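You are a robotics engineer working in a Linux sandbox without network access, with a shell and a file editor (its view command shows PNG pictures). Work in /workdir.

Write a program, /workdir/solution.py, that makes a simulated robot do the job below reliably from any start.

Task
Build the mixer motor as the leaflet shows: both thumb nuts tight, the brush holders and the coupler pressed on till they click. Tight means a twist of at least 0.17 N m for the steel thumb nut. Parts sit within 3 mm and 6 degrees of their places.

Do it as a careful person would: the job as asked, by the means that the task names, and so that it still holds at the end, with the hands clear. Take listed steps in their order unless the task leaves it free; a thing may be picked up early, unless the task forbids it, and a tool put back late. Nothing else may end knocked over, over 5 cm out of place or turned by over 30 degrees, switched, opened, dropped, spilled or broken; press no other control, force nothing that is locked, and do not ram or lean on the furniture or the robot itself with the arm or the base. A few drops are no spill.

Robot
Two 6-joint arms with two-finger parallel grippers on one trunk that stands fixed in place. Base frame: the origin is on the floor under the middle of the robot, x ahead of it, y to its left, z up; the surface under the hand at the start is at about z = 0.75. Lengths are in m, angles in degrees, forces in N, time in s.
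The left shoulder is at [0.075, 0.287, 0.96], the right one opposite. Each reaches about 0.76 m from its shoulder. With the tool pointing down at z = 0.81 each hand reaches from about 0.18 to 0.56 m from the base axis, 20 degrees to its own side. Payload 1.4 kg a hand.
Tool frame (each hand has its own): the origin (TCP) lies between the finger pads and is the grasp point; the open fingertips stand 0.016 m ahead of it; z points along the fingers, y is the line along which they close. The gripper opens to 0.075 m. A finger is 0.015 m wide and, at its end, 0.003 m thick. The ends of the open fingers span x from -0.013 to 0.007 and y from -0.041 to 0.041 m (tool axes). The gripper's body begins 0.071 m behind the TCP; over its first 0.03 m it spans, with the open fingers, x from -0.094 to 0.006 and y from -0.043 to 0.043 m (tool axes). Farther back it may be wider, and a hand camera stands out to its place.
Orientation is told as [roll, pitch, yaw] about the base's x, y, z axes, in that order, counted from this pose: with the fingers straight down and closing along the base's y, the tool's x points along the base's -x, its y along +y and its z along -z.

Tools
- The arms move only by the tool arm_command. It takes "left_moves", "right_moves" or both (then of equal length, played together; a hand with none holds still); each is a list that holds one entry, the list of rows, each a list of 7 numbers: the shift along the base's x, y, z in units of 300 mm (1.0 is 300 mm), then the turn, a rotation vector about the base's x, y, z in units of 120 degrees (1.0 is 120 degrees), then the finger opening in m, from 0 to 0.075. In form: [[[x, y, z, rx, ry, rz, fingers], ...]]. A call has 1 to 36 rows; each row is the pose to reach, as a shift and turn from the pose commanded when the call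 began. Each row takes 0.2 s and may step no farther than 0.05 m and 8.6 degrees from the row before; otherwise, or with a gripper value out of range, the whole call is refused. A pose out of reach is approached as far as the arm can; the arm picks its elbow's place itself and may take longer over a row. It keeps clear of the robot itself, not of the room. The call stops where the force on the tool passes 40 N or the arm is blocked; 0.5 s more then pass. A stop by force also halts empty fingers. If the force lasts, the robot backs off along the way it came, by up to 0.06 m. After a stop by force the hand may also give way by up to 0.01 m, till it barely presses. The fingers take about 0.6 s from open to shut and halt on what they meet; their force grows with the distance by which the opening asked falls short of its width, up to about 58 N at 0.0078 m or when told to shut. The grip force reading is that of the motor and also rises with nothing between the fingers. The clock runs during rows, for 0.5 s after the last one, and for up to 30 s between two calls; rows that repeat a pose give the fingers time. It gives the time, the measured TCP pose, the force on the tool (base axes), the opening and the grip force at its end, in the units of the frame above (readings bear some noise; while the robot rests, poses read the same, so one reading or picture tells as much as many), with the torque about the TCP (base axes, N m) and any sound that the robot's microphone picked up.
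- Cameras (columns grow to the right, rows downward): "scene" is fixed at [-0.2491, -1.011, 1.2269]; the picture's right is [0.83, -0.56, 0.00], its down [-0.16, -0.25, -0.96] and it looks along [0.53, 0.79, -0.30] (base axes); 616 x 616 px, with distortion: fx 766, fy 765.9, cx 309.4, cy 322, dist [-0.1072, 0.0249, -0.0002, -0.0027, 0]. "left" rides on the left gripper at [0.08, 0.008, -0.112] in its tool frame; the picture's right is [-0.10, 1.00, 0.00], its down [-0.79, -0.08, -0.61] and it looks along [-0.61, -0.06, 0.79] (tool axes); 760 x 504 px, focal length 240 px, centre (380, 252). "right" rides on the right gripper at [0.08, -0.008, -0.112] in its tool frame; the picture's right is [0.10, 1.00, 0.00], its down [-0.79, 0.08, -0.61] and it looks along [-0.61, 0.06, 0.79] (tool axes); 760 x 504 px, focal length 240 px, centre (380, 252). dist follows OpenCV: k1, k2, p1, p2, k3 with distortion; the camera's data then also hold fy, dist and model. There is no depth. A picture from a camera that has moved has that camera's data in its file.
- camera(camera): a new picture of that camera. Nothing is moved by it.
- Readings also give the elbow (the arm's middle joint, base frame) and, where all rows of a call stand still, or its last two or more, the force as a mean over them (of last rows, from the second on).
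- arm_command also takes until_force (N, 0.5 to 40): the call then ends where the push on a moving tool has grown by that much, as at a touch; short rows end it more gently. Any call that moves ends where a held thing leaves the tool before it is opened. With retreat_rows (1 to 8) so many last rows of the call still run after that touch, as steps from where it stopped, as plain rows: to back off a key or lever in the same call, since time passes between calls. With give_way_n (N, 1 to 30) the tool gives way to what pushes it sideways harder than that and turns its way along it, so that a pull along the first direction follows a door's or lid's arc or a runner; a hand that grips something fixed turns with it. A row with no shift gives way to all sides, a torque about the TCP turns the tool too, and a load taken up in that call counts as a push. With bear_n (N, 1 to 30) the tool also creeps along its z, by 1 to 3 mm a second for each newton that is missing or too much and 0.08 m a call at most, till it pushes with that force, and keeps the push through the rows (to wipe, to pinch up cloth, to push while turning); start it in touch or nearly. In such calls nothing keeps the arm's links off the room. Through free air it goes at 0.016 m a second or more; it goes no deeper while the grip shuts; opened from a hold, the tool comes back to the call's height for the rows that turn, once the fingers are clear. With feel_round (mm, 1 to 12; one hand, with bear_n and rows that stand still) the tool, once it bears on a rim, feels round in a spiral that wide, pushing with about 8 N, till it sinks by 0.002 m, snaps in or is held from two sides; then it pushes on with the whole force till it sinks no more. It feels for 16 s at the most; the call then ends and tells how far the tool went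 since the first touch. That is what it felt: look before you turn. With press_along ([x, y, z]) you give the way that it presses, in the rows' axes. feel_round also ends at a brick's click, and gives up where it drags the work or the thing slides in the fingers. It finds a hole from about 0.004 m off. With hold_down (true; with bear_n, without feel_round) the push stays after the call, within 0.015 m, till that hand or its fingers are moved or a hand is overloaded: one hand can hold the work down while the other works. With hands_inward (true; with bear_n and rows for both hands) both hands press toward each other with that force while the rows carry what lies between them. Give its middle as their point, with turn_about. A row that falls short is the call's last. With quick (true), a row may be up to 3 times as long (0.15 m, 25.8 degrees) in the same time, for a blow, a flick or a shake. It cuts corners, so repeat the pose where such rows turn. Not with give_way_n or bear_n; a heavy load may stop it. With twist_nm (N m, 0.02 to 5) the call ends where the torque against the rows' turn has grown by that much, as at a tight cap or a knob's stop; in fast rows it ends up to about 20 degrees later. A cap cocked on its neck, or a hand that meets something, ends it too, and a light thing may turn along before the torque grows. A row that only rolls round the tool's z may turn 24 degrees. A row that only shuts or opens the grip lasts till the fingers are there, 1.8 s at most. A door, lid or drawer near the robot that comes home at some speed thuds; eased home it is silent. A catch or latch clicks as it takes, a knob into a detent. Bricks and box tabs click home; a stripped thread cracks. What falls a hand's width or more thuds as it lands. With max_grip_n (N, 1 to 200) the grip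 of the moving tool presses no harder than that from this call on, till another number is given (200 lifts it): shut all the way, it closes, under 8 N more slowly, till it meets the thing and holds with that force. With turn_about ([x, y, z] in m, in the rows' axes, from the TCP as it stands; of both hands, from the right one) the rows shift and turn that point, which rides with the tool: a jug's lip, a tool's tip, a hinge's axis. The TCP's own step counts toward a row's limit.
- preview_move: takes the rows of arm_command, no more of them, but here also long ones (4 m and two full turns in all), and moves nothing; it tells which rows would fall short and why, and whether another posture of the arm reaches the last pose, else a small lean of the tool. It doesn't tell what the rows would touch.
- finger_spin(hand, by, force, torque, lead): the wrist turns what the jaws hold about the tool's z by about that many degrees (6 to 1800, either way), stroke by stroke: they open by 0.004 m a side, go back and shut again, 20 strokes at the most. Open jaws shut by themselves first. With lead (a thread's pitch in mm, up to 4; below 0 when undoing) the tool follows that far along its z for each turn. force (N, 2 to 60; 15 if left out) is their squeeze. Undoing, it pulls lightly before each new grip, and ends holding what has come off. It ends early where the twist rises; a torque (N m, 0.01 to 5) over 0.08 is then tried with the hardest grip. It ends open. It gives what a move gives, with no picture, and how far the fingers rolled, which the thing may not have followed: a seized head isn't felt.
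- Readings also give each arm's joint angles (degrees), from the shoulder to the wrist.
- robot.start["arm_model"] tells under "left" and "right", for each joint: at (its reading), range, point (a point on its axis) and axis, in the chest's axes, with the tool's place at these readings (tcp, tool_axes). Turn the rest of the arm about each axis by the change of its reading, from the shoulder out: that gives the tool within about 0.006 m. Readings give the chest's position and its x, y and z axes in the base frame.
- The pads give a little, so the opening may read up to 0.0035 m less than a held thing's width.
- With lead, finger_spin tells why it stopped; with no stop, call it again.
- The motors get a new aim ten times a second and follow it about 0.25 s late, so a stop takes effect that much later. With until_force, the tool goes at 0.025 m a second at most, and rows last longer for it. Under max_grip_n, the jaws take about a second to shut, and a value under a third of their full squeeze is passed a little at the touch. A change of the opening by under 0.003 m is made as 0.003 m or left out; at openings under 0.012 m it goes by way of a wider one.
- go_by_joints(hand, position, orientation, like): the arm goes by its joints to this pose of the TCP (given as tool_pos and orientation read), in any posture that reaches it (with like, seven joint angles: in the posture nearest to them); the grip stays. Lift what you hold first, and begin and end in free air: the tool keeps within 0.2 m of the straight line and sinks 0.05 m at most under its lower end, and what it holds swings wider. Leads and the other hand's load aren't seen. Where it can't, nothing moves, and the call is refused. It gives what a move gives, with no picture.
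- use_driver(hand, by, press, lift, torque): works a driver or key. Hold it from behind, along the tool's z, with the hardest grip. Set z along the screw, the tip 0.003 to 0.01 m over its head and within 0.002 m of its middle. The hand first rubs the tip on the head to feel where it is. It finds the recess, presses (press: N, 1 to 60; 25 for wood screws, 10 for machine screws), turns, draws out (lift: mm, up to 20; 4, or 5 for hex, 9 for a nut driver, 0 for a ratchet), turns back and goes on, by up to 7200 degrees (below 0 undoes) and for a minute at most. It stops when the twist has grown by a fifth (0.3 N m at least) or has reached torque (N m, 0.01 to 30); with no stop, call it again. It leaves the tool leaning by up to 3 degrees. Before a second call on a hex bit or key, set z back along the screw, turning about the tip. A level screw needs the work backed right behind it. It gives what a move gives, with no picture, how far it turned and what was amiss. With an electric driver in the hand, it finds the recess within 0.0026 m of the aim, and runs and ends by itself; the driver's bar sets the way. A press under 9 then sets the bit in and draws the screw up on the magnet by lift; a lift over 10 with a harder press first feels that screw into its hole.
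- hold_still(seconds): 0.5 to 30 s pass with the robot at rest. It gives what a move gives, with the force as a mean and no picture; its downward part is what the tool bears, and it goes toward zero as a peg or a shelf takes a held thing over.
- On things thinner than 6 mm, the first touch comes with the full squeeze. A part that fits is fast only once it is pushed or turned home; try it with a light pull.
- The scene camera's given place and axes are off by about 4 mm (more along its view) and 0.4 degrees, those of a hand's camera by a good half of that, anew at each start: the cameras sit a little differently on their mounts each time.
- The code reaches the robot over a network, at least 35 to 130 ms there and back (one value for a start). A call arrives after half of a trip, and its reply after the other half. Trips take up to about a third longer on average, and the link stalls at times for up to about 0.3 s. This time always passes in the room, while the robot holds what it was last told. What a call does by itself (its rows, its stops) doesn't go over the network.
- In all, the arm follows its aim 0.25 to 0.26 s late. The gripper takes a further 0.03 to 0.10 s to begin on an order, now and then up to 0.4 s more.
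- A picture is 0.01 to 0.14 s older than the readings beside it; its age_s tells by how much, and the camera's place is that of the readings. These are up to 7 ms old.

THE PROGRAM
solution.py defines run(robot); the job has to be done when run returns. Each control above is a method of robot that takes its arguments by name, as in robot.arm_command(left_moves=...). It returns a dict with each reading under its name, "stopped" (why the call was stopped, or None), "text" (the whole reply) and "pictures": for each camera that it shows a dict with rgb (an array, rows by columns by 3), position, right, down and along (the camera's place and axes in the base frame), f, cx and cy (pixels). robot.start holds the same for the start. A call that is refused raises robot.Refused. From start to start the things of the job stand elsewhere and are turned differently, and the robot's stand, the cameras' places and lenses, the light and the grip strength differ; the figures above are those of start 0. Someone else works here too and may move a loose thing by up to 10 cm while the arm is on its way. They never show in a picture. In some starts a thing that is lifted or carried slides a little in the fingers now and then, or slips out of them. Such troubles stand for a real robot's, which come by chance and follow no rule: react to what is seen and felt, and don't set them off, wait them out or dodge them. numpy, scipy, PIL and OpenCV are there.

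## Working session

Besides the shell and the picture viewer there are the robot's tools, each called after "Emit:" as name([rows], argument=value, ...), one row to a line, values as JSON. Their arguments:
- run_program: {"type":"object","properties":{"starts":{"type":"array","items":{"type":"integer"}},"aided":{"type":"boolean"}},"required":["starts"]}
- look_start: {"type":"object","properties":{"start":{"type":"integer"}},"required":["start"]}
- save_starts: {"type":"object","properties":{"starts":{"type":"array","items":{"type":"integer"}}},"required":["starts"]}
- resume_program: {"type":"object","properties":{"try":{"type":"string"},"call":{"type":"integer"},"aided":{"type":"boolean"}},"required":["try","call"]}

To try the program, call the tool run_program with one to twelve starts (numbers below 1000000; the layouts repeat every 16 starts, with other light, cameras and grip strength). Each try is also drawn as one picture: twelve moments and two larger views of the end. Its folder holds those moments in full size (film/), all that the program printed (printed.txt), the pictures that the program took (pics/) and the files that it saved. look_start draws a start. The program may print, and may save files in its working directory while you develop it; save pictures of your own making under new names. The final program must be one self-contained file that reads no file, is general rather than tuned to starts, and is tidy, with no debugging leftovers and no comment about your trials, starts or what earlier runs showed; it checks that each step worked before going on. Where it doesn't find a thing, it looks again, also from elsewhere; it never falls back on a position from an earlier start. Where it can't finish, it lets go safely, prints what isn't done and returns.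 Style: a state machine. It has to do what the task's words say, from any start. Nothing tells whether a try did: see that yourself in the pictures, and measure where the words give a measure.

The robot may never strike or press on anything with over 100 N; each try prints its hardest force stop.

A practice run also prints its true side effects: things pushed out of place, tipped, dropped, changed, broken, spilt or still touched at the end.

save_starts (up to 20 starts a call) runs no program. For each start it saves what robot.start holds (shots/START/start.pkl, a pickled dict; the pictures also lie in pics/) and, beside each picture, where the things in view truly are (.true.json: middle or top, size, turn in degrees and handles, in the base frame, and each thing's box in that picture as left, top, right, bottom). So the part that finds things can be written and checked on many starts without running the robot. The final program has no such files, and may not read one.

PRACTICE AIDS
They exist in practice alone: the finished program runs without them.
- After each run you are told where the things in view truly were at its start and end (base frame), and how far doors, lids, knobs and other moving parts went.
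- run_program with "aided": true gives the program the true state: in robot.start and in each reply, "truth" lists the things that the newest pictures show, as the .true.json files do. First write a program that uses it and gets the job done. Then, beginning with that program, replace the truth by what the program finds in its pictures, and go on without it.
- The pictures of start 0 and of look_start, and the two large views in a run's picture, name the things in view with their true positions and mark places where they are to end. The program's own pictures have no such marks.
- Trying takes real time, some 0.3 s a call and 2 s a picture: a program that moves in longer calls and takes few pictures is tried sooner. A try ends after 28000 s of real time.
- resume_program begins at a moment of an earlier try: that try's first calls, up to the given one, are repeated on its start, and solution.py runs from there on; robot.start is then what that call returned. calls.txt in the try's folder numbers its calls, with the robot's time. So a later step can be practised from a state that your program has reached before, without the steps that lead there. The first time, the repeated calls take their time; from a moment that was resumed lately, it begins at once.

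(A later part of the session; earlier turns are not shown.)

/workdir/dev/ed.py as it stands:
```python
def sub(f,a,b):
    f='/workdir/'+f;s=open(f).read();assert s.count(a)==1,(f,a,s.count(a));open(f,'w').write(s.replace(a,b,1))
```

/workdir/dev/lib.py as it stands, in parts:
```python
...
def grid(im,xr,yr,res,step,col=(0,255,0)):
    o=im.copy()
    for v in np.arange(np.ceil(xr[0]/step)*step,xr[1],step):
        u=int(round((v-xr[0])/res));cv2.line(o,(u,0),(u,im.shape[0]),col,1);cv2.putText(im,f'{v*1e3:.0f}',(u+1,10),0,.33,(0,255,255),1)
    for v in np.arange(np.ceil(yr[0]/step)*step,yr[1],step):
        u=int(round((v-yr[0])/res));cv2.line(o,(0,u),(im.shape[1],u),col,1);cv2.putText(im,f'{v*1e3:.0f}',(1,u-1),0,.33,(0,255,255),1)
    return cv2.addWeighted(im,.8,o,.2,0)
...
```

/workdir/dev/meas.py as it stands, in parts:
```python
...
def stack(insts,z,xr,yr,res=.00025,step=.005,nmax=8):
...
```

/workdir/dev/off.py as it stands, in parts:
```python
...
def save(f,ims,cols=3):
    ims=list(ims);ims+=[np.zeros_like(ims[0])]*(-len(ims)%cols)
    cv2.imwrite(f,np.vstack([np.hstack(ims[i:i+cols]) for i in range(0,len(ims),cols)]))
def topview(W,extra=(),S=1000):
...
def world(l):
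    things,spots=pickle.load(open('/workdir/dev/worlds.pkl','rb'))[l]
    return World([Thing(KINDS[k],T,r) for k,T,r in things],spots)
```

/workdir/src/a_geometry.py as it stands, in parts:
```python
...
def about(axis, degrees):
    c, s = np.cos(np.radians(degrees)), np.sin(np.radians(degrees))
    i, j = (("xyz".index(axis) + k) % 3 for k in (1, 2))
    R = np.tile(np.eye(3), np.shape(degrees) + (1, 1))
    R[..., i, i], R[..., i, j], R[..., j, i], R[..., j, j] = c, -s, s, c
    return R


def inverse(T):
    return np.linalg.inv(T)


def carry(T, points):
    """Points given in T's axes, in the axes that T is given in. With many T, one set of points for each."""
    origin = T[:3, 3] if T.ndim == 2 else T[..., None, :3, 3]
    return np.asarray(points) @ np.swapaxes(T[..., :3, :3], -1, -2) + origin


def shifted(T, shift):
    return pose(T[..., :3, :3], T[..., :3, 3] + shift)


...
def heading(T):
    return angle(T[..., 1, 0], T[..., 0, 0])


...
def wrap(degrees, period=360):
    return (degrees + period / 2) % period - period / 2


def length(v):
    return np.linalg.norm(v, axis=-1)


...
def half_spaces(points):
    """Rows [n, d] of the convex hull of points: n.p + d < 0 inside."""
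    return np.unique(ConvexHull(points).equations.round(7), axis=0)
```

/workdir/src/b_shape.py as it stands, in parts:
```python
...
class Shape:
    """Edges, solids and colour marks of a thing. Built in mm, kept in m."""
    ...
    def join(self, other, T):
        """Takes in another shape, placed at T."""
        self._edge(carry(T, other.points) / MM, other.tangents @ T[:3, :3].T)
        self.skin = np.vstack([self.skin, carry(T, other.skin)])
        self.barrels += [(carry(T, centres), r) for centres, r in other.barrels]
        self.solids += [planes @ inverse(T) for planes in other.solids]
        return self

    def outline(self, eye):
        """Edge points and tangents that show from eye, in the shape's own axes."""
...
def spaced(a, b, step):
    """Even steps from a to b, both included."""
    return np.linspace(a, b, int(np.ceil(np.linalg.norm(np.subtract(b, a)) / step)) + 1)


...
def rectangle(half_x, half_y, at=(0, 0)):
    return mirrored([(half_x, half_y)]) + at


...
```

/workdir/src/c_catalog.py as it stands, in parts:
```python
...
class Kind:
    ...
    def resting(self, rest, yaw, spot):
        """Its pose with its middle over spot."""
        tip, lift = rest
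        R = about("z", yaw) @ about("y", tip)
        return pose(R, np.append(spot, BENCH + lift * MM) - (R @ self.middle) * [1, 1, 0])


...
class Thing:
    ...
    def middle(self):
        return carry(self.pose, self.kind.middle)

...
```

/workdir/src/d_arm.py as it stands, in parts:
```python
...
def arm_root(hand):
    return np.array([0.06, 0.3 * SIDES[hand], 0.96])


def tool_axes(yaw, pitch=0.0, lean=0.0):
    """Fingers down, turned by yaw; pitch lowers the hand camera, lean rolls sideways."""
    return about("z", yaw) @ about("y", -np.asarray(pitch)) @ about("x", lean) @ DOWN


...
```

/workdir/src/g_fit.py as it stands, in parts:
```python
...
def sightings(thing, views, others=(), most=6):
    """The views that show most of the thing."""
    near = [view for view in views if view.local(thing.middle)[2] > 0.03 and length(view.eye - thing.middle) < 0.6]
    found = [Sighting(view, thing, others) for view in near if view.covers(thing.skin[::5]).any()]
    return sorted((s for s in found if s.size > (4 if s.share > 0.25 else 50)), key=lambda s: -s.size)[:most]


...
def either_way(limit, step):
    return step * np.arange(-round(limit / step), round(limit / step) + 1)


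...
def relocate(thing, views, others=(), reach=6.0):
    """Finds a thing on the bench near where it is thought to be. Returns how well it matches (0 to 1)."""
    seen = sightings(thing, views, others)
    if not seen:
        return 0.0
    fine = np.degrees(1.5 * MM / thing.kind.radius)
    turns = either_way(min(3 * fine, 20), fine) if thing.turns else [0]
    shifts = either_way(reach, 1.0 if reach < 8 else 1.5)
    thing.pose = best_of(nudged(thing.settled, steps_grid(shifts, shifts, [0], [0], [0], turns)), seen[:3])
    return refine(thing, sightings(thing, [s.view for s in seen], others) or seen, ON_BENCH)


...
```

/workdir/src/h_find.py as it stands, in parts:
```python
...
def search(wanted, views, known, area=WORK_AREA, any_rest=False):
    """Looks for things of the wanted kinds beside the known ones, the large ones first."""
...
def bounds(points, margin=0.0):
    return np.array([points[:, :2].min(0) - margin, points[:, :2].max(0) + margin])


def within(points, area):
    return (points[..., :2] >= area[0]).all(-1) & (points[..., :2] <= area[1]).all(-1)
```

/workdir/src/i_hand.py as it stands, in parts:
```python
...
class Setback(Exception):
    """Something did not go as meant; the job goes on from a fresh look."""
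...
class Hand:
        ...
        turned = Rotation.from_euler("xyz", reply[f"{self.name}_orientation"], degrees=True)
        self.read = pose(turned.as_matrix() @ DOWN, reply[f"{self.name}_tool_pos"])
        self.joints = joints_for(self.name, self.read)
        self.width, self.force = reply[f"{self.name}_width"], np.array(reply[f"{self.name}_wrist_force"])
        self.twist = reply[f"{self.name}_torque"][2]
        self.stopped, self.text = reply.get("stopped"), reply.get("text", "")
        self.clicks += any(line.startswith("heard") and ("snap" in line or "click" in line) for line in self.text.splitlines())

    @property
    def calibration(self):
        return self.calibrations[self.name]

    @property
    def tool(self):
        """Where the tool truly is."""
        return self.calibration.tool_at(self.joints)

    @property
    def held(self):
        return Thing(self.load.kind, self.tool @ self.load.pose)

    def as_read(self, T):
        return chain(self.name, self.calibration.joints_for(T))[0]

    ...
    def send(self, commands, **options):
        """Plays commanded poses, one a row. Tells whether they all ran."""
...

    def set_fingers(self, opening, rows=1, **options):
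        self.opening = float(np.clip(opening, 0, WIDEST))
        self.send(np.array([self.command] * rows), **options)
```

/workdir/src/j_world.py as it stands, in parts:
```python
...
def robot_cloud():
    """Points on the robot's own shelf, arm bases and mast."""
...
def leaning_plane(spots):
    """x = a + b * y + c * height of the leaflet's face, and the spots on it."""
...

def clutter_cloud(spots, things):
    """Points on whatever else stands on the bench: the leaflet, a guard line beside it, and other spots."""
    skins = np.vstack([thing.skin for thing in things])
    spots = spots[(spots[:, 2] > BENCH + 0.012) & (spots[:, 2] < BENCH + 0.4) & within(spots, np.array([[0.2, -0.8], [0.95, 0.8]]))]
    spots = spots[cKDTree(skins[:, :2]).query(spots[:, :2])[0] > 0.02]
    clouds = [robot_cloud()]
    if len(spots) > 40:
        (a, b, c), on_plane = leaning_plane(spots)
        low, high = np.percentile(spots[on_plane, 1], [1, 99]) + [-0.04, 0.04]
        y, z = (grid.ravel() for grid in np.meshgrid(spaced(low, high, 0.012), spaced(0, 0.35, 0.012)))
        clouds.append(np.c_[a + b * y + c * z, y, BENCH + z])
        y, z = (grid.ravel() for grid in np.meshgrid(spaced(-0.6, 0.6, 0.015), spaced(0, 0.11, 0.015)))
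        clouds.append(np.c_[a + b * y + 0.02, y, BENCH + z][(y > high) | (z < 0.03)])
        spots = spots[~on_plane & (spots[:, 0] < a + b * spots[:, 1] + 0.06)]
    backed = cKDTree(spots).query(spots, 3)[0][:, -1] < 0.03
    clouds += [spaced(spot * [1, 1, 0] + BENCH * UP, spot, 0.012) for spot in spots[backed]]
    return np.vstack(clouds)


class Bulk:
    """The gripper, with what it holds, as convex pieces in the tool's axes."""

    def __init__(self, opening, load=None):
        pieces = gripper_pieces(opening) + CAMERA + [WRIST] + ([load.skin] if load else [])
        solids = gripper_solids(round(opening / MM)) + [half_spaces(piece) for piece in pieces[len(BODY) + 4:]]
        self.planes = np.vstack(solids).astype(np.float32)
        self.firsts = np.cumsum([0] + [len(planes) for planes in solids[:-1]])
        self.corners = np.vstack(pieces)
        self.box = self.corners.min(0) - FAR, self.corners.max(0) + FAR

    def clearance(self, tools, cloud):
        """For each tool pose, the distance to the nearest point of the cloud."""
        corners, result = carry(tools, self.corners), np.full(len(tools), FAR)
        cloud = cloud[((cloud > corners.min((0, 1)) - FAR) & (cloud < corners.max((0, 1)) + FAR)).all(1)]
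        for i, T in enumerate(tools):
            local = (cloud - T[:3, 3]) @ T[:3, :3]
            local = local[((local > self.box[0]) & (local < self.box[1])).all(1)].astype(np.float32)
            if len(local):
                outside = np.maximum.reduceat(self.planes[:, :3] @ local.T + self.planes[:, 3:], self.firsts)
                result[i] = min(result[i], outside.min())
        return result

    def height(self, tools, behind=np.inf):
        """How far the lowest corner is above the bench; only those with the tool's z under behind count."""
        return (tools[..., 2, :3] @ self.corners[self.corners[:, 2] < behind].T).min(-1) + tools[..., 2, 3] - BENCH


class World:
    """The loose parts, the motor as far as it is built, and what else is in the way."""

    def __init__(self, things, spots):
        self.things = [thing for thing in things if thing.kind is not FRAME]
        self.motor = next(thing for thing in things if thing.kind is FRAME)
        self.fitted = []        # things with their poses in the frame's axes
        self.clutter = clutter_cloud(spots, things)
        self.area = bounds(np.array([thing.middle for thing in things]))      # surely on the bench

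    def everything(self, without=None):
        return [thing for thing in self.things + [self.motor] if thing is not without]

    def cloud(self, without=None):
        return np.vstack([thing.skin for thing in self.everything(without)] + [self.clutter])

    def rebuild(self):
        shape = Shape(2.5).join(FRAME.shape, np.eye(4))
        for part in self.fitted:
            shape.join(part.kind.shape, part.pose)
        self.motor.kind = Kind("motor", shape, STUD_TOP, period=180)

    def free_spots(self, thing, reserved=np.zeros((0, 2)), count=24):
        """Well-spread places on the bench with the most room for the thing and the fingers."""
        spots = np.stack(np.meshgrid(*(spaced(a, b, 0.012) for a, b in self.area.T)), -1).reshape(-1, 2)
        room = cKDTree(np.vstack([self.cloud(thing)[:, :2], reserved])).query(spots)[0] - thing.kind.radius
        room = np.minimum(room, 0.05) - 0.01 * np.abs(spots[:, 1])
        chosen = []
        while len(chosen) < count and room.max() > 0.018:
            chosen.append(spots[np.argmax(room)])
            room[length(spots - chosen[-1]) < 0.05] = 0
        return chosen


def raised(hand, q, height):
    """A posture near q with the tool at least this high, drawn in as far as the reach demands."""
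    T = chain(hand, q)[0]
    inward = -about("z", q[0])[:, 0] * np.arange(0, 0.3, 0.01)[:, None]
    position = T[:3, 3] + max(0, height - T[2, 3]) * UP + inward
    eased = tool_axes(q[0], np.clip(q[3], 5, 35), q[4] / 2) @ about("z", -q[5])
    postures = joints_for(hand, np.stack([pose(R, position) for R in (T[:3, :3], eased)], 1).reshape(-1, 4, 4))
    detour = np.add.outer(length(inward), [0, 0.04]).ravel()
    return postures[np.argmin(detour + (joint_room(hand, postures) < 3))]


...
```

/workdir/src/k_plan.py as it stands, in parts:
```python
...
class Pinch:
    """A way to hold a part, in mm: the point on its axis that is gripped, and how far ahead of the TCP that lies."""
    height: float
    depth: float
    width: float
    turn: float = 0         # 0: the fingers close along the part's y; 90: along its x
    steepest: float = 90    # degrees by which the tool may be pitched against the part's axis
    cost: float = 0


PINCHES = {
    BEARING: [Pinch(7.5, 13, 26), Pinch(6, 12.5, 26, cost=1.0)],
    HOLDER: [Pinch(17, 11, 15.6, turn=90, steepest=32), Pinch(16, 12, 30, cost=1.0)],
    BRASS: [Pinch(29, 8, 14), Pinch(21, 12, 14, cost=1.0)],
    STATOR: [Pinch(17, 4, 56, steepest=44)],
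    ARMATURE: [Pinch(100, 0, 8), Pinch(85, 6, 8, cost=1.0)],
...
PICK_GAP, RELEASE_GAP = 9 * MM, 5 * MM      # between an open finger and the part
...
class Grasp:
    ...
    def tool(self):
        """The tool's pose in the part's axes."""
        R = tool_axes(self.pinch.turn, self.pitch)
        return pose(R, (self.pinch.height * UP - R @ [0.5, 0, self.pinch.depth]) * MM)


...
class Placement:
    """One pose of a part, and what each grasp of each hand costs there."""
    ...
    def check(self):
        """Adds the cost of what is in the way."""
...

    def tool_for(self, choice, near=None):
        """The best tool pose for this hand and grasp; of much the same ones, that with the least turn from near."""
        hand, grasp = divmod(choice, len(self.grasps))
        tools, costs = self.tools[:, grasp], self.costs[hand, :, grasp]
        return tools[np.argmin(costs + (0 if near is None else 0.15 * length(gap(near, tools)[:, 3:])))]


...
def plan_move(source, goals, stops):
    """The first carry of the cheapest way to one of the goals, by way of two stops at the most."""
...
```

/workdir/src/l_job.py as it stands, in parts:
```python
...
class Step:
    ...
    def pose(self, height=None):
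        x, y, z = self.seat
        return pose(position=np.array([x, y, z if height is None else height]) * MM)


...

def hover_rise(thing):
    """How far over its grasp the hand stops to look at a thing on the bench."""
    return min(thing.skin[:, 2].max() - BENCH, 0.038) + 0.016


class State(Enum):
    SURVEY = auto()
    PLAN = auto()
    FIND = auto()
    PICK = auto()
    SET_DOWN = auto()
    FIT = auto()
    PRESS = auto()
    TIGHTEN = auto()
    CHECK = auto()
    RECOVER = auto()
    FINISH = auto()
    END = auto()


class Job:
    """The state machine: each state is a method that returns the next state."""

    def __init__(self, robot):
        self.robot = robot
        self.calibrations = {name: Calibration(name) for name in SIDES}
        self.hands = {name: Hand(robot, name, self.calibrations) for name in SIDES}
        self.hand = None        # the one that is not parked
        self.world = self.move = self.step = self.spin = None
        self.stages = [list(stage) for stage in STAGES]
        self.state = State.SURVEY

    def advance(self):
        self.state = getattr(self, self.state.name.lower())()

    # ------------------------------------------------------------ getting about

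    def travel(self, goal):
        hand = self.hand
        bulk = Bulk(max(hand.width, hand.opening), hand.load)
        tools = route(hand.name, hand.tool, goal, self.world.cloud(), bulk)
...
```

```bash
cd /workdir; grep -h 'fingers' runs/017_start*/out.txt runs/018_start13/out.txt runs/024_start13/out.txt | awk '{print $3,$5,$6}' | sort -n | uniq -c | awk '{printf "%s:%s>%s(%s) ",$1,$2,$3,$4}' | cut -c1-2500; echo; sed -n '/== #317/,/== #414/p' runs/024_start13/out.txt | grep -v fingers | cut -c1-220 | head -60; grep -n -A22 'PRESS' runs/017_start2/out.txt | cut -c1-200 | head -50
```

```text
1:0.0>7.3(50.2) 1:5.0>12.3(32.7) 1:5.0>12.9(35.3) 1:5.0>12.9(36.1) 1:5.0>12.9(41.4) 1:6.6>15.0(40.1) 1:6.6>15.0(40.9) 1:6.6>15.0(45.0) 1:6.6>15.4(40.4) 1:16.0>23.1(49.1) 1:16.0>23.1(49.3) 1:16.0>23.4(39.5) 1:16.0>23.4(40.0) 1:16.0>23.4(40.4) 3:16.0>23.4(48.8) 1:16.0>23.4(48.9) 3:16.0>23.4(49.1) 5:16.0>23.4(49.2) 9:16.0>23.4(49.3) 10:16.0>23.4(49.4) 8:16.0>23.4(49.5) 8:16.0>23.4(49.6) 8:16.0>23.4(49.7) 5:16.0>23.4(49.8) 4:16.0>23.4(49.9) 2:16.0>23.4(50.0) 1:16.0>23.8(39.6) 1:16.0>23.8(39.8) 1:16.0>23.8(40.0) 1:16.0>23.8(40.1) 1:16.0>23.8(40.4) 1:16.0>23.8(40.8) 1:16.0>23.8(41.0) 1:16.0>23.8(41.1) 2:16.0>23.8(41.2) 1:16.0>23.8(41.3) 1:16.0>23.8(41.4) 1:16.0>23.8(41.7) 3:16.0>23.8(41.8) 1:16.0>23.8(41.9) 1:16.0>23.8(42.1) 1:16.0>23.8(42.5) 1:16.0>23.8(49.1) 2:16.0>23.8(49.2) 3:16.0>23.8(49.3) 3:16.0>23.8(49.4) 3:16.0>23.8(49.5) 8:16.0>23.8(49.6) 1:16.0>23.8(49.7) 8:16.0>23.8(49.8) 2:16.0>23.8(49.9) 1:16.0>23.8(50.0) 1:16.0>23.8(50.1) 1:16.0>23.8(50.2) 1:17.0>24.5(49.3) 1:17.0>24.5(49.6) 1:17.0>24.6(53.5) 1:17.0>24.8(54.1) 1:18.0>18.2(0.0) 1:21.0>28.7(49.4) 1:21.0>29.7(43.1) 1:21.0>29.7(45.4) 1:21.0>29.8(47.9) 1:21.0>29.8(49.4) 1:24.0>23.8(0.0) 1:24.0>23.8(0.1) 2:24.0>24.1(0.1) 1:25.6>24.1(0.1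) 1:25.6>25.0(0.0) 1:25.6>25.3(0.0) 1:25.6>25.9(0.0) 1:29.0>37.1(41.4) 27:35.0>34.7(0.0) 27:35.0>34.7(0.1) 1:35.0>34.7(0.2) 1:35.0>34.7(0.5) 3:35.0>35.0(0.1) 29:35.0>35.3(0.0) 30:35.0>35.3(0.1) 5:35.0>35.3(0.2) 1:35.0>35.3(0.3) 1:35.0>35.3(0.5) 2:36.0>35.3(0.1) 1:36.0>35.5(0.0) 1:36.0>35.5(0.2) 1:40.0>39.5(0.1) 1:45.0>52.8(41.2) 1:47.0>55.6(47.2) 1:48.0>47.7(0.1) 1:48.0>47.8(0.0) 1:48.0>47.9(0.0) 2:48.0>47.9(0.1) 1:64.0>63.7(0.1) 1:66.0>65.8(0.0) 

== #317 FIT t=0 real=0 cpu=0 
   #320 arrive miss [-0.88 -0.   -0.71 -0.    0.26 -0.06]
   #321 load match 0.72 shift [-0.01 -0.07  0.01 -0.01 -0.24 -0.  ] truth-est [-0.75 -1.4  -0.23]
   #321 motor match 0.47 shift [0.26 2.15 0.34 0.12 0.16 0.36] part at [-41.91  -0.35 115.43]  nut (41.2 0.3 z0 115.0) t1 y-123
   #322 work (0.0015,) at [-40.2   -0.54 105.38] miss [-0.31  0.2  -5.38  0.17  0.57  0.1 ] F [-0.8 -0.5  2.1]
== #322 TIGHTEN t=487 real=13 cpu=1 
lift 7.613558374689838e-05 [ 0.92  0.99  0.31  0.08 -0.04  0.51]
lift 0.0005058164786201729 [ 0.68  0.22  0.86  0.17 -0.43  0.3 ]
lift 0.0009568822422920491 [ 1.3   0.79  0.9   0.   -0.16  0.3 ]
lift 0.000697413430837605 [ 1.08  0.93 -0.52  0.07 -0.45  0.4 ]
lift 0.00038918975611866124 [ 1.99  0.33 -0.62 -0.05 -0.38 -0.  ]
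lift 0.000589355088906655 [ 0.8   0.7   0.4   0.   -0.16  0.3 ]
lift 2.8730536749492757e-06 [ 0.7   1.72 -1.17 -0.1  -0.19  0.5 ]
lift 0.0006082744927404053 [ 0.89  0.31  1.21 -0.29 -0.23  0.1 ]
lift 0.0005697834629335523 [ 0.28  1.02 -0.08 -0.29 -0.23  0.2 ]
lift 0.0006169519620039903 [ 0.96  1.22  0.09 -0.13 -0.5   0.19]
lift 0.0005672934236424603 [ 1.48  0.82 -0.1  -0.15 -0.4   0.3 ]
lift 0.00021770110902001138 [ 0.86  1.14 -0.7  -0.23 -0.52  0.19]
lift 0.00012631821395351728 [ 2.08  1.52 -0.18 -0.25 -0.43  0.19]
lift -6.202727316019963e-05 [ 1.18  2.3  -0.38 -0.08 -0.29  0.3 ]
   #407 arm_command {'twist_nm': 0.2} stopped in row 3 (left hand): the torque grew by the amount asked; the commanded pose is now the measured one ['stopped in row 3 (left hand): the torque grew by the amount asked; the
twist 0.15
twist 0.11
twist 0.13
twist 0.19
twist 0.23
twist 0.3
twist 0.33
   TRUTH frame [0.419, 0.102] -95.0 t0: bearing (-1.0 -0.1 z0 19.0) t0 y-178; pillar (-40.3 1.5 z0 14.0) t0 y-176; pillar (-40.2 0.5 z0 72.0) t0 y-44; pillar (40.2 -0.5 z0 14.0) t0 y-115; pillar (40.2 -0.5 z0 72.0) t0 y-
== #414 CHECK t=697 real=295 cpu=1 
43:== #110 PRESS t=187 real=174 cpu=22 
44-   #111 work (0.002, 0.002, 2) at [ 1.72 26.46 28.02] miss [ -1.42  -1.36 -13.01  -0.52   0.51   0.17] F [-0.7 -0.5  3.5]
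45-   #112 work () at [ 1.86 26.46 27.71] miss [ -1.43  -1.45 -18.71  -0.62   0.51   0.07] F [-1.1 -1.4  7.1]
46-   #113 work () at [ 2.16 26.53 27.5 ] miss [ -1.43  -1.74 -26.5   -0.63   0.41   0.08] F [1.8 0.6 7.7]
47-   #114 work () at [ 2.08 26.21 26.87] miss [ -1.83  -1.54 -33.88  -0.84   0.23   0.08] F [ 0.3 -1.2 11.8]
48-   #115 work () at [ 2.27 26.32 26.37] miss [ -1.73  -1.73 -41.37  -0.84   0.23   0.08] F [ 0.8 -1.9 14.3]
49-   #116 work () at [ 2.45 26.63 25.97] miss [ -1.44  -1.91 -48.97  -0.84   0.23   0.08] F [-0.8 -3.1 17.8]
50-   #117 work () at [ 2.49 26.62 25.53] miss [ -1.53  -1.8  -56.54  -1.16   0.06   0.09] F [-1.4 -2.7 19.3]
51-   #118 work () at [ 2.34 26.51 25.03] miss [ -1.64  -1.59 -64.04  -1.25   0.07   0.1 ] F [ 0.3 -3.3 20.9]
52-   #119 work () at [ 2.43 26.51 24.63] miss [ -1.64  -1.68 -71.64  -1.25   0.07   0.1 ] F [-1.8 -3.9 23.8]
53-   #120 work () at [ 1.   26.64 28.77] miss [-1.52 -0.58 -3.15 -0.68 -0.18  0.09] F [-3.6 -4.1  0.2]
54-   #121 load match 0.44 shift [ 0.08 -0.1   0.12 -0.01  0.16 -0.01] truth-est [ 1.24  0.09 -0.19]
55-   #121 motor match 0.56 shift [-0.24 -0.5  -0.51 -0.11 -0.03  0.1 ] part at [ 1.4  26.5  29.18]  holder (-1.2 -26.1 z0 29.5) t1 y-1
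56-== #121 FIT t=202 real=191 cpu=22 
57-   #123 arrive miss [ 0.45  0.54 -0.06  0.23 -0.11  0.12]
58-   #124 load match 0.39 shift [-0.06  0.06  0.01  0.02 -0.02 -0.01] truth-est [0.29 0.77 0.93]
59-   #124 motor match 0.51 shift [ 0.6  -0.96 -0.12 -0.04  0.05 -0.04] part at [ 0.26 29.1  37.14]  holder (0.0 -29.1 z0 38.5) t0 y-2
60-   #125 work (0.0015,) at [ 3.13 26.86 29.11] miss [-1.16 -2.91 -7.1  -0.34  0.42  0.08] F [0.8 0.6 2.2]
61:== #125 PRESS t=209 real=199 cpu=22 
62-   #126 work (0.002, 0.002, 2) at [ 3.33 27.12 28.72] miss [ -0.75  -3.   -13.7   -0.6    0.75   0.09] F [-0.4  0.1  4.5]
63-   #127 work () at [ 3.44 26.93 28.32] miss [ -0.96  -3.11 -19.3   -0.6    0.75   0.09] F [-1.7 -2.4  6. ]
64-   #128 work () at [ 3.45 26.87 27.81] miss [ -1.07  -3.12 -26.79  -0.61   0.65   0.09] F [ 0.2 -1.6 10.2]
65-   #129 work () at [ 3.93 27.79 27.46] miss [ -0.27  -3.52 -34.45  -0.93   0.49   0.1 ] F [ 1.4  0.  12.5]
66-   #130 work () at [ 3.84 27.57 27.14] miss [ -0.57  -3.34 -42.13  -1.15   0.31   0.11] F [ 1.9 -0.3 14.5]
67-   #131 work () at [ 3.72 27.41 26.62] miss [ -0.66  -3.04 -49.62  -1.53   0.45   0.11] F [ 1.1 -1.4 17.2]
68-   #132 work () at [ 3.78 27.4  26.1 ] miss [ -0.77  -3.05 -57.1   -1.65   0.25   0.02] F [-2.3 -4.  18.1]
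69-   #133 work () at [ 4.08 27.42 25.7 ] miss [ -0.77  -3.36 -64.7   -1.65   0.26   0.02] F [-2.8 -4.6 20.2]
70-   #134 work () at [ 4.19 27.27 25.48] miss [ -0.97  -3.38 -72.48  -1.85   0.18   0.03] F [-0.2 -4.  22.5]
71-   #135 work () at [ 4.84 25.19 37.27] miss [ -2.76  -4.15 -10.77  -1.09   0.79  -0.  ] F [-1.3 -2.1  0.5]
72-   #136 load match 0.42 shift [ 0.17 -0.1   0.27 -0.02  0.47 -0.01] truth-est [ 0.33 -0.19  0.09]
73-   #136 motor match 0.56 shift [-0.    0.62  0.29 -0.05  0.   -0.2 ] part at [ 4.02 25.33 36.72]  holder (-3.2 -25.3 z0 37.5) t1 y-2
74-== #136 FIT t=224 real=214 cpu=22 
75-   #138 arrive miss [-0.48  0.1  -1.12  0.14 -0.06 -0.  ]
76-   #139 load match 0.47 shift [ 0.01  0.08  0.1   0.02  0.32 -0.03] truth-est [0.69 0.46 0.78]
77-   #139 motor match 0.53 shift [-0.4   0.48  0.17  0.02 -0.02  0.23] part at [-0.39 27.11 37.86]  holder (-0.1 -27.1 z0 39.5) t0 y-2
78-   #140 work (0.0015,) at [ 1.86 27.11 28.68] miss [-0.81 -1.79 -6.67 -0.06  0.43  0.29] F [-1.  -0.4  1.3]
79:== #140 PRESS t=231 real=222 cpu=22 
80-   #141 work (0.002, 0.002, 2) at [ 2.08 27.17 28.27] miss [ -0.7   -1.89 -13.25  -0.34   0.56   0.19] F [0.3 1.1 4.6]
81-   #142 work () at [ 2.21 28.07 27.67] miss [  0.18  -2.1  -18.65  -0.34   0.56   0.19] F [-0.3 -1.2  8.1]
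82-   #143 work () at [ 2.09 27.71 27.55] miss [ -0.21  -1.92 -26.54  -0.45   0.47   0.2 ] F [-0.2  0.3  8.8]
83-   #144 work () at [ 2.57 27.83 26.61] miss [ -0.21  -2.22 -33.6   -0.87   0.32   0.2 ] F [ 1.3  0.4 12.1]
84-   #145 work () at [ 2.48 27.75 26.06] miss [ -0.4   -1.93 -41.06  -1.29   0.06   0.21] F [ 1.3  0.1 16. ]
85-   #146 work () at [ 2.42 27.75 25.85] miss [ -0.4   -1.85 -48.86  -1.39   0.07   0.22] F [-0.3 -1.8 16.6]
86-   #147 work () at [ 2.61 27.86 25.45] miss [ -0.31  -2.06 -56.46  -1.39   0.07   0.22] F [-1.3 -4.4 18.7]
87-   #148 work () at [ 2.48 27.79 25.01] miss [ -0.5   -1.78 -64.03  -1.72  -0.2    0.13] F [-0.3 -3.6 20.7]
88-   #149 work () at [ 2.7  27.95 24.61] miss [ -0.31  -1.99 -71.62  -1.81  -0.09   0.13] F [-2.6 -5.6 22.9]
89-   #150 work () at [ 0.05 28.22 28.74] miss [ 0.19  0.13 -3.14 -0.4  -0.04  0.  ] F [-3.7 -3.4  0.5]
90-   #151 load match 0.44 shift [-0.11 -0.02 -0.08  0.01 -0.13 -0.01] truth-est [-0.23  1.12  0.81]
91-   #151 motor match 0.52 shift [ 0.5  -1.15 -0.88  0.04 -0.03 -0.16] part at [ 1.07 28.68 29.71]  holder (-1.0 -29.1 z0 30.5) t1 y-2
92-== #151 FIT t=246 real=240 cpu=22 
```

```bash
cd /workdir; cp -r src /workdir/dev/src_ctx5; python3 - <<'E'
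import sys; sys.path.insert(0,'dev')
from ed import sub
# --- fit
sub('src/g_fit.py','''    fine = np.degrees(1.5 * MM / thing.kind.radius)
    turns = either_way(min(3 * fine, 20), fine) if thing.turns else [0]
''','''    fine = np.degrees(1.5 * MM / thing.kind.radius)
    turns = either_way(min(fine * max(3, reach / 1.5), 25), fine) if thing.turns else [0]
''')
# --- hand
sub('src/i_hand.py','''    def as_read(self, T):''','''    @property
    def grips(self):
        """Whether something keeps the fingers from closing as far as they were told."""
        return self.width > self.opening + 3 * MM

    def as_read(self, T):''')
sub('src/i_hand.py','''    def set_fingers(self, opening, rows=1, **options):
        self.opening = float(np.clip(opening, 0, WIDEST))
        self.send(np.array([self.command] * rows), **options)
''','''    def set_fingers(self, opening):
        self.opening = float(np.clip(opening, 0, WIDEST))
        self.send(self.command[None])

    def grip(self, width):
        """Squeezes hard on something that should be this wide."""
        self.set_fingers(width - 9 * MM)
        if not self.grips or self.width > width + 3 * MM:
            raise Setback(f"the {self.name} hand has no proper hold")
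''')
# --- world
s=open('src/j_world.py').read()
a=s.index('def clutter_cloud');b=s.index('class Bulk')
s=s[:a]+'''def clutter_clouds(spots, things):
    """Points on whatever else stands on the bench, and on a guard line that carries on the leaflet's foot."""
    skins = np.vstack([thing.skin for thing in things])
    spots = spots[(spots[:, 2] > BENCH + 0.012) & (spots[:, 2] < BENCH + 0.4) & within(spots, np.array([[0.2, -0.8], [0.95, 0.8]]))]
    spots = spots[cKDTree(skins[:, :2]).query(spots[:, :2])[0] > 0.02]
    clouds, guard = [robot_cloud()], np.zeros((0, 3))
    if len(spots) > 40:
        (a, b, c), on_plane = leaning_plane(spots)
        low, high = np.percentile(spots[on_plane, 1], [1, 99]) + [-0.04, 0.04]
        y, z = (grid.ravel() for grid in np.meshgrid(spaced(low, high, 0.012), spaced(0, 0.35, 0.012)))
        clouds.append(np.c_[a + b * y + c * z, y, BENCH + z])
        y, z = (grid.ravel() for grid in np.meshgrid(spaced(-0.6, 0.6, 0.015), spaced(0, 0.11, 0.015)))
        guard = np.c_[a + b * y + 0.02, y, BENCH + z][(y > high) | (z < 0.03)]
        spots = spots[~on_plane & (spots[:, 0] < a + b * spots[:, 1] + 0.06)]
    backed = cKDTree(spots).query(spots, 3)[0][:, -1] < 0.03
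    clouds += [spaced(spot * [1, 1, 0] + BENCH * UP, spot, 0.012) for spot in spots[backed]]
    return np.vstack(clouds), guard


'''+s[b:]
a=s.index('class World');b=s.index('def raised')
s=s[:a]+'''class World:
    """The loose parts, the motor as far as it is built, and what else is in the way."""

    def __init__(self, things, spots):
        self.things = [thing for thing in things if thing.kind is not FRAME]
        self.motor = next(thing for thing in things if thing.kind is FRAME)
        self.fitted = []        # things with their poses in the frame's axes
        self.clutter, self.guard = clutter_clouds(spots, things)
        ground = np.vstack([thing.skin[:, :2] for thing in things])
        self.area, self.outline = bounds(ground), half_spaces(ground)

    def inland(self, spots):
        """How far spots lie within the stretch that is surely bench, as things lay on it."""
        return -(spots @ self.outline[:, :2].T + self.outline[:, 2]).max(-1)

    def everything(self, *without):
        return [thing for thing in self.things + [self.motor] if thing not in without]

    def cloud(self, *without):
        return np.vstack([thing.skin for thing in self.everything(*without)] + [self.clutter, self.guard])

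    def drop_guard(self, thing):
        """Gives up the guard line near a thing that cannot be had otherwise. Tells whether any of it was there."""
        near = length(self.guard[:, :2] - thing.middle[:2]) < 0.14
        self.guard = self.guard[~near]
        return near.any()

    def add_fitted(self, part):
        self.fitted.append(part)
        shape = Shape(2.5).join(FRAME.shape, np.eye(4))
        for part in self.fitted:
            shape.join(part.kind.shape, part.pose)
        self.motor.kind = Kind("motor", shape, STUD_TOP, period=180)

    def missing(self):
        """The kind of each thing whose place is not known."""
        known = [thing.kind for thing in self.things + self.fitted] + [FRAME]
        return [kind for kind in KINDS for _ in range(kind.count - known.count(kind))]

    def update(self, views, area):
        """Forgets the things in the area that are not where they were, and looks there for the missing ones."""
        for thing in (thing for thing in self.everything() if within(thing.middle, area)):
            others, before = self.everything(thing), thing.pose
            if len(sightings(thing, views, others)) > 1 and relocate(thing, views, others) < FOUND:
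                thing.pose = before
                if thing is self.motor:
                    self.find_motor(views, area)
                else:
                    self.things.remove(thing)
        self.things += search(self.missing(), views, self.everything(), area, any_rest=True)

    def find_motor(self, views, area):
        for frame in search([FRAME], views, [], area):
            yaw = heading(self.motor.pose) + wrap(heading(frame.pose) - heading(self.motor.pose), 180)
            self.motor.pose = FRAME.resting(frame.rest, yaw, frame.middle[:2])

    def free_spots(self, thing, reserved, count=24):
        """Well-spread places on the bench with the most room for the thing and the fingers."""
        spots = spots_in(self.area, 0.012)
        spots = spots[self.inland(spots) > thing.kind.radius]
        room = cKDTree(np.vstack([self.cloud(thing)[:, :2], *reserved])).query(spots)[0] - thing.kind.radius
        room = np.minimum(room, 0.05) - 0.01 * np.abs(spots[:, 1])
        chosen = []
        while len(chosen) < count and room.max() > 0.018:
            chosen.append(spots[np.argmax(room)])
            room[length(spots - chosen[-1]) < 0.05] = 0
        return chosen


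def spots_in(area, step):
    return np.stack(np.meshgrid(*(spaced(a, b, step) for a, b in np.transpose(area))), -1).reshape(-1, 2)


'''+s[b:]
open('src/j_world.py','w').write(s)

# --- plan
sub('src/k_plan.py','''    cost: float = 0


PINCHES = {
''','''    cost: float = 0
    aside: float = 0        # the point lies this far off the axis, along the part's y
    tip: float = 0          # the part is gripped as it lies when turned by this about its y


PINCHES = {
    FRAME: [Pinch(24, 11, 20, turn=90, steepest=48, aside=SOCKET_Y), Pinch(24, 11, 20, turn=-90, steepest=48, aside=SOCKET_Y)],
''')
sub('src/k_plan.py','''Pinch(16, 12, 30, cost=1.0)],''','''Pinch(16, 12, 30, cost=1.0),
             Pinch(11.5, 11, 23, turn=90, steepest=44, tip=90), Pinch(11.5, 11, 23, turn=-90, steepest=44, tip=90)],''')
sub('src/k_plan.py','''        R = tool_axes(self.pinch.turn, self.pitch)
        return pose(R, (self.pinch.height * UP - R @ [0.5, 0, self.pinch.depth]) * MM)
''','''        pinch = self.pinch
        R = about("y", -pinch.tip) @ tool_axes(pinch.turn, self.pitch)
        return pose(R, ([0, pinch.aside, pinch.height] - R @ [0.5, 0, pinch.depth]) * MM)
''')
sub('src/k_plan.py','''    def tool_for(self, choice, near=None):''','''    def favour_turning(self):
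        """Adds the cost of slanted or short strokes round the part's axis."""
        yaws = np.isfinite(self.check().costs).sum(1, keepdims=True)
        self.costs += 60 / np.maximum(yaws, 1) + [(grasp.pitch / 6) ** 2 for grasp in self.grasps]
        self.best = self.costs.min(1).ravel()

    def tool_for(self, choice, near):''')
sub('src/k_plan.py','''(0 if near is None else 0.15 * length(gap(near, tools)[:, 3:])))]''','''0.15 * length(gap(near, tools)[:, 3:]))]''')
s=open('src/k_plan.py').read()
s+='''

def hover_rise(thing):
    """How far over its grasp the hand stops to look at a thing on the bench."""
    return min(thing.skin[:, 2].max() - BENCH, 0.038) + 0.016


def on_bench(thing, cloud, least_room):
    return Placement(thing, hover_rise(thing), PICK_GAP, least_room, cloud)


def stops_for(thing, world, reserved=()):
    """Placements on the bench where the thing may be put down, lying as it does or nearer upright."""
    kind, cloud, spots = thing.kind, world.cloud(thing), world.free_spots(thing, reserved)
    stops = []
    for tip, lift in (rest for rest in kind.rests if rest[0] <= min(thing.rest[0], 90) and kind is not ARMATURE):
        askew = (tip + 5, lift + 0.6) if tip < thing.rest[0] else (tip, lift)       # it rights itself when let go
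        yaws = np.arange(0, 360 if askew[0] else kind.period or 1, 30 if tip or kind.period else 90)
        stops += [on_bench(Thing(kind, kind.resting(askew, yaw, spot), (tip, lift)), cloud, 5 * MM)
                  for yaw, spot in product(yaws, spots)]
    return stops


def plan_aside(thing, world, reserved):
    """A carry that takes the thing away from the reserved spots."""
    stops = stops_for(thing, world, reserved)
    return plan_move(on_bench(thing, world.cloud(thing), 3 * MM), stops, lambda: []) if stops else None


# ---------------------------------------------------------------- bringing the frame within easy reach

PLATE = np.array([65, 45]) * MM


@dataclass
class Haul:
    """Sliding the frame over the bench by one of its sockets, once the blockers are off the swept spots."""
    hand: str
    tool: np.ndarray
    shift: np.ndarray
    blockers: list
    swept: np.ndarray


def stand_cost(frames, world):
    """How awkward it is to build the motor with the frame at each of these poses."""
    roots = np.array([arm_root(hand)[:2] for hand in SIDES])
    studs = carry(frames, np.array([[STUD_X, 0, 0], [-STUD_X, 0, 0]]) * MM)[..., None, :2]
    middles = frames[:, :2, 3]
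    reach = length(middles[:, None] - roots)
    cost = excess(length(studs - roots).min(-1).max(-1), 0.44, 0.01) + excess(reach, 0.46, 0.09).sum(-1)
    for armature in (thing.middle[:2] for thing in world.things if thing.kind is ARMATURE):
        cost += excess(reach[:, np.argmin(length(armature - roots))], 0.46, 0.04) + excess(0.13, length(middles - armature), 0.02)
    walls = np.vstack([world.clutter, world.guard])[:, :2]
    return cost + excess(0.15, cKDTree(walls).query(middles)[0], 0.025)


def excess(value, limit, unit):
    return (np.maximum(value - limit, 0) / unit) ** 2


def off_plate(frame, shifts, points):
    """For each shift, how near the frame's plate comes to the points on its way."""
    points = np.unique((carry(inverse(frame), points)[:, :2] / 0.004).round(), axis=0) * 0.004
    moves = shifts @ frame[:3, :2]
    return np.min([length(np.maximum(np.abs(points - share * moves[:, None]) - PLATE, 0)).min(1)
                   for share in np.linspace(0, 1, 9)], 0)


def plan_haul(world):
    """The haul that is most worth its while, if any is."""
    frame = world.motor.pose
    shifts = np.insert(spots_in([[-0.27, -0.27], [0.27, 0.27]], 0.015), 2, 0, axis=1)
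    corners = carry(shifted(frame, shifts), np.c_[rectangle(*PLATE), np.zeros(4)])[..., :2]
    shifts = shifts[(world.inland(corners).min(1) > -0.005) & (length(shifts) > 0.02) & (length(shifts) < 0.28)]
    cost = stand_cost(shifted(frame, shifts), world) + 3 + 10 * length(shifts)
    blocks = np.array([off_plate(frame, shifts, thing.skin) < (0.012 if thing.kind is BOARD else 0.02) for thing in world.things])
    cost += np.where(blocks.T, [np.inf if thing.kind in (BOARD, ARMATURE) else 1.5 for thing in world.things], 0).sum(1)
    worth = np.flatnonzero(cost < stand_cost(frame[None], world))
    for i in worth[np.argsort(cost[worth])][:25]:
        blockers = [thing for thing, block in zip(world.things, blocks[:, i]) if block]
        cloud, way = world.cloud(world.motor, *blockers), shifted(frame, np.linspace(0, 1, 5)[:, None] * shifts[i])
        skin = FRAME.shape.skin
        skin = skin[(np.abs(skin[:, 1]) < 15 * MM) | (skin[:, 2] < 13.5 * MM)]
        stands = [Placement(Thing(FRAME, T), 0.03, RELEASE_GAP, 2 * MM, np.vstack([cloud, carry(T, skin)])).check() for T in way]
        costs = np.mean([stand.costs for stand in stands], 0)
        if np.isfinite(costs.min()):
            hand, *grasp = np.unravel_index(np.argmin(costs), costs.shape)
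            swept = carry(way, np.insert(spots_in([-PLATE, PLATE], 0.015), 2, 0, axis=1))[..., :2].reshape(-1, 2)
            return Haul(list(SIDES)[hand], stands[0].tools[tuple(grasp)], shifts[i], blockers, swept)
    return None
'''
open('src/k_plan.py','w').write(s)
E
cd dev; cat > t15.py <<'E'
from off import *
ims=[]
for l in map(int,sys.argv[1:]):
    W=world(l);t=time.time();h=plan_haul(W);c0=stand_cost(W.motor.pose[None],W)[0]
    if h: print(l,'stay %.1f'%c0,'-> %.1f'%stand_cost(shifted(W.motor.pose,h.shift)[None],W)[0],h.hand,h.shift,W.motor.pose[:2,3]+h.shift[:2],'tilt %.0f'%np.degrees(np.arccos(-h.tool[2,2])),[b.kind.name for b in h.blockers],'%.1fs'%(time.time()-t))
    else: print(l,'stay %.1f'%c0,None)
    ims.append(cv2.resize(topview(W,[h.swept] if h else []),None,fx=.5,fy=.5,interpolation=cv2.INTER_AREA))
save('/tmp/a.png',ims,3)
E
python3 t15.py 0 1 2 3 4 5 6 7 8 9 10 11 12 13 14 15
```

```text
0 stay 59.8 -> 0.2 left [-0.11  0.01  0.  ] [0.38 0.05] tilt 12 ['bearing', 'brass pillar'] 0.2s
1 stay 191.0 -> 1.0 right [-0.14  0.08  0.  ] [0.39 0.06] tilt 32 ['fan', 'blue pillar'] 0.3s
2 stay 4.0 None
3 stay 23.6 -> 0.1 right [-0.05  0.01  0.  ] [ 0.4  -0.02] tilt 8 ['stator'] 0.2s
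4 stay 50.4 -> 0.5 right [-0.09  0.01  0.  ] [ 0.41 -0.09] tilt 12 ['stator'] 0.2s
5 stay 191.5 -> 9.5 left [-0.12 -0.01  0.  ] [0.44 0.12] tilt 8 [] 0.3s
6 stay 354.8 -> 0.9 left [-0.18 -0.05  0.  ] [ 0.42 -0.01] tilt 32 ['bridge', 'brass pillar', 'brass pillar'] 0.2s
7 stay 1.7 None
8 stay 26.7 -> 0.0 left [-0.08 -0.05  0.  ] [0.38 0.04] tilt 0 ['blue pillar', 'brush holder', 'thumb nut'] 0.3s
9 stay 224.9 -> 0.4 right [-0.14  0.05  0.  ] [0.39 0.05] tilt 32 ['blue pillar', 'brush holder'] 0.3s
10 stay 137.7 -> 1.2 right [-0.09 -0.08  0.  ] [ 0.43 -0.12] tilt 32 ['brass pillar', 'brass pillar', 'brush holder'] 0.2s
11 stay 104.9 -> 1.6 left [-0.08  0.05  0.  ] [0.42 0.02] tilt 32 ['bearing', 'brush holder'] 0.2s
12 stay 132.9 -> 1.9 left [-0.11  0.01  0.  ] [0.41 0.04] tilt 32 ['bearing', 'thumb nut', 'brass pillar'] 0.2s
13 stay 6.7 -> 1.4 left [-0.02 -0.04  0.  ] [0.4  0.07] tilt 0 [] 0.2s
14 stay 62.3 -> 2.9 left [-0.08  0.01  0.  ] [0.41 0.08] tilt 8 ['brass pillar'] 0.3s
15 stay 2.8 None
```

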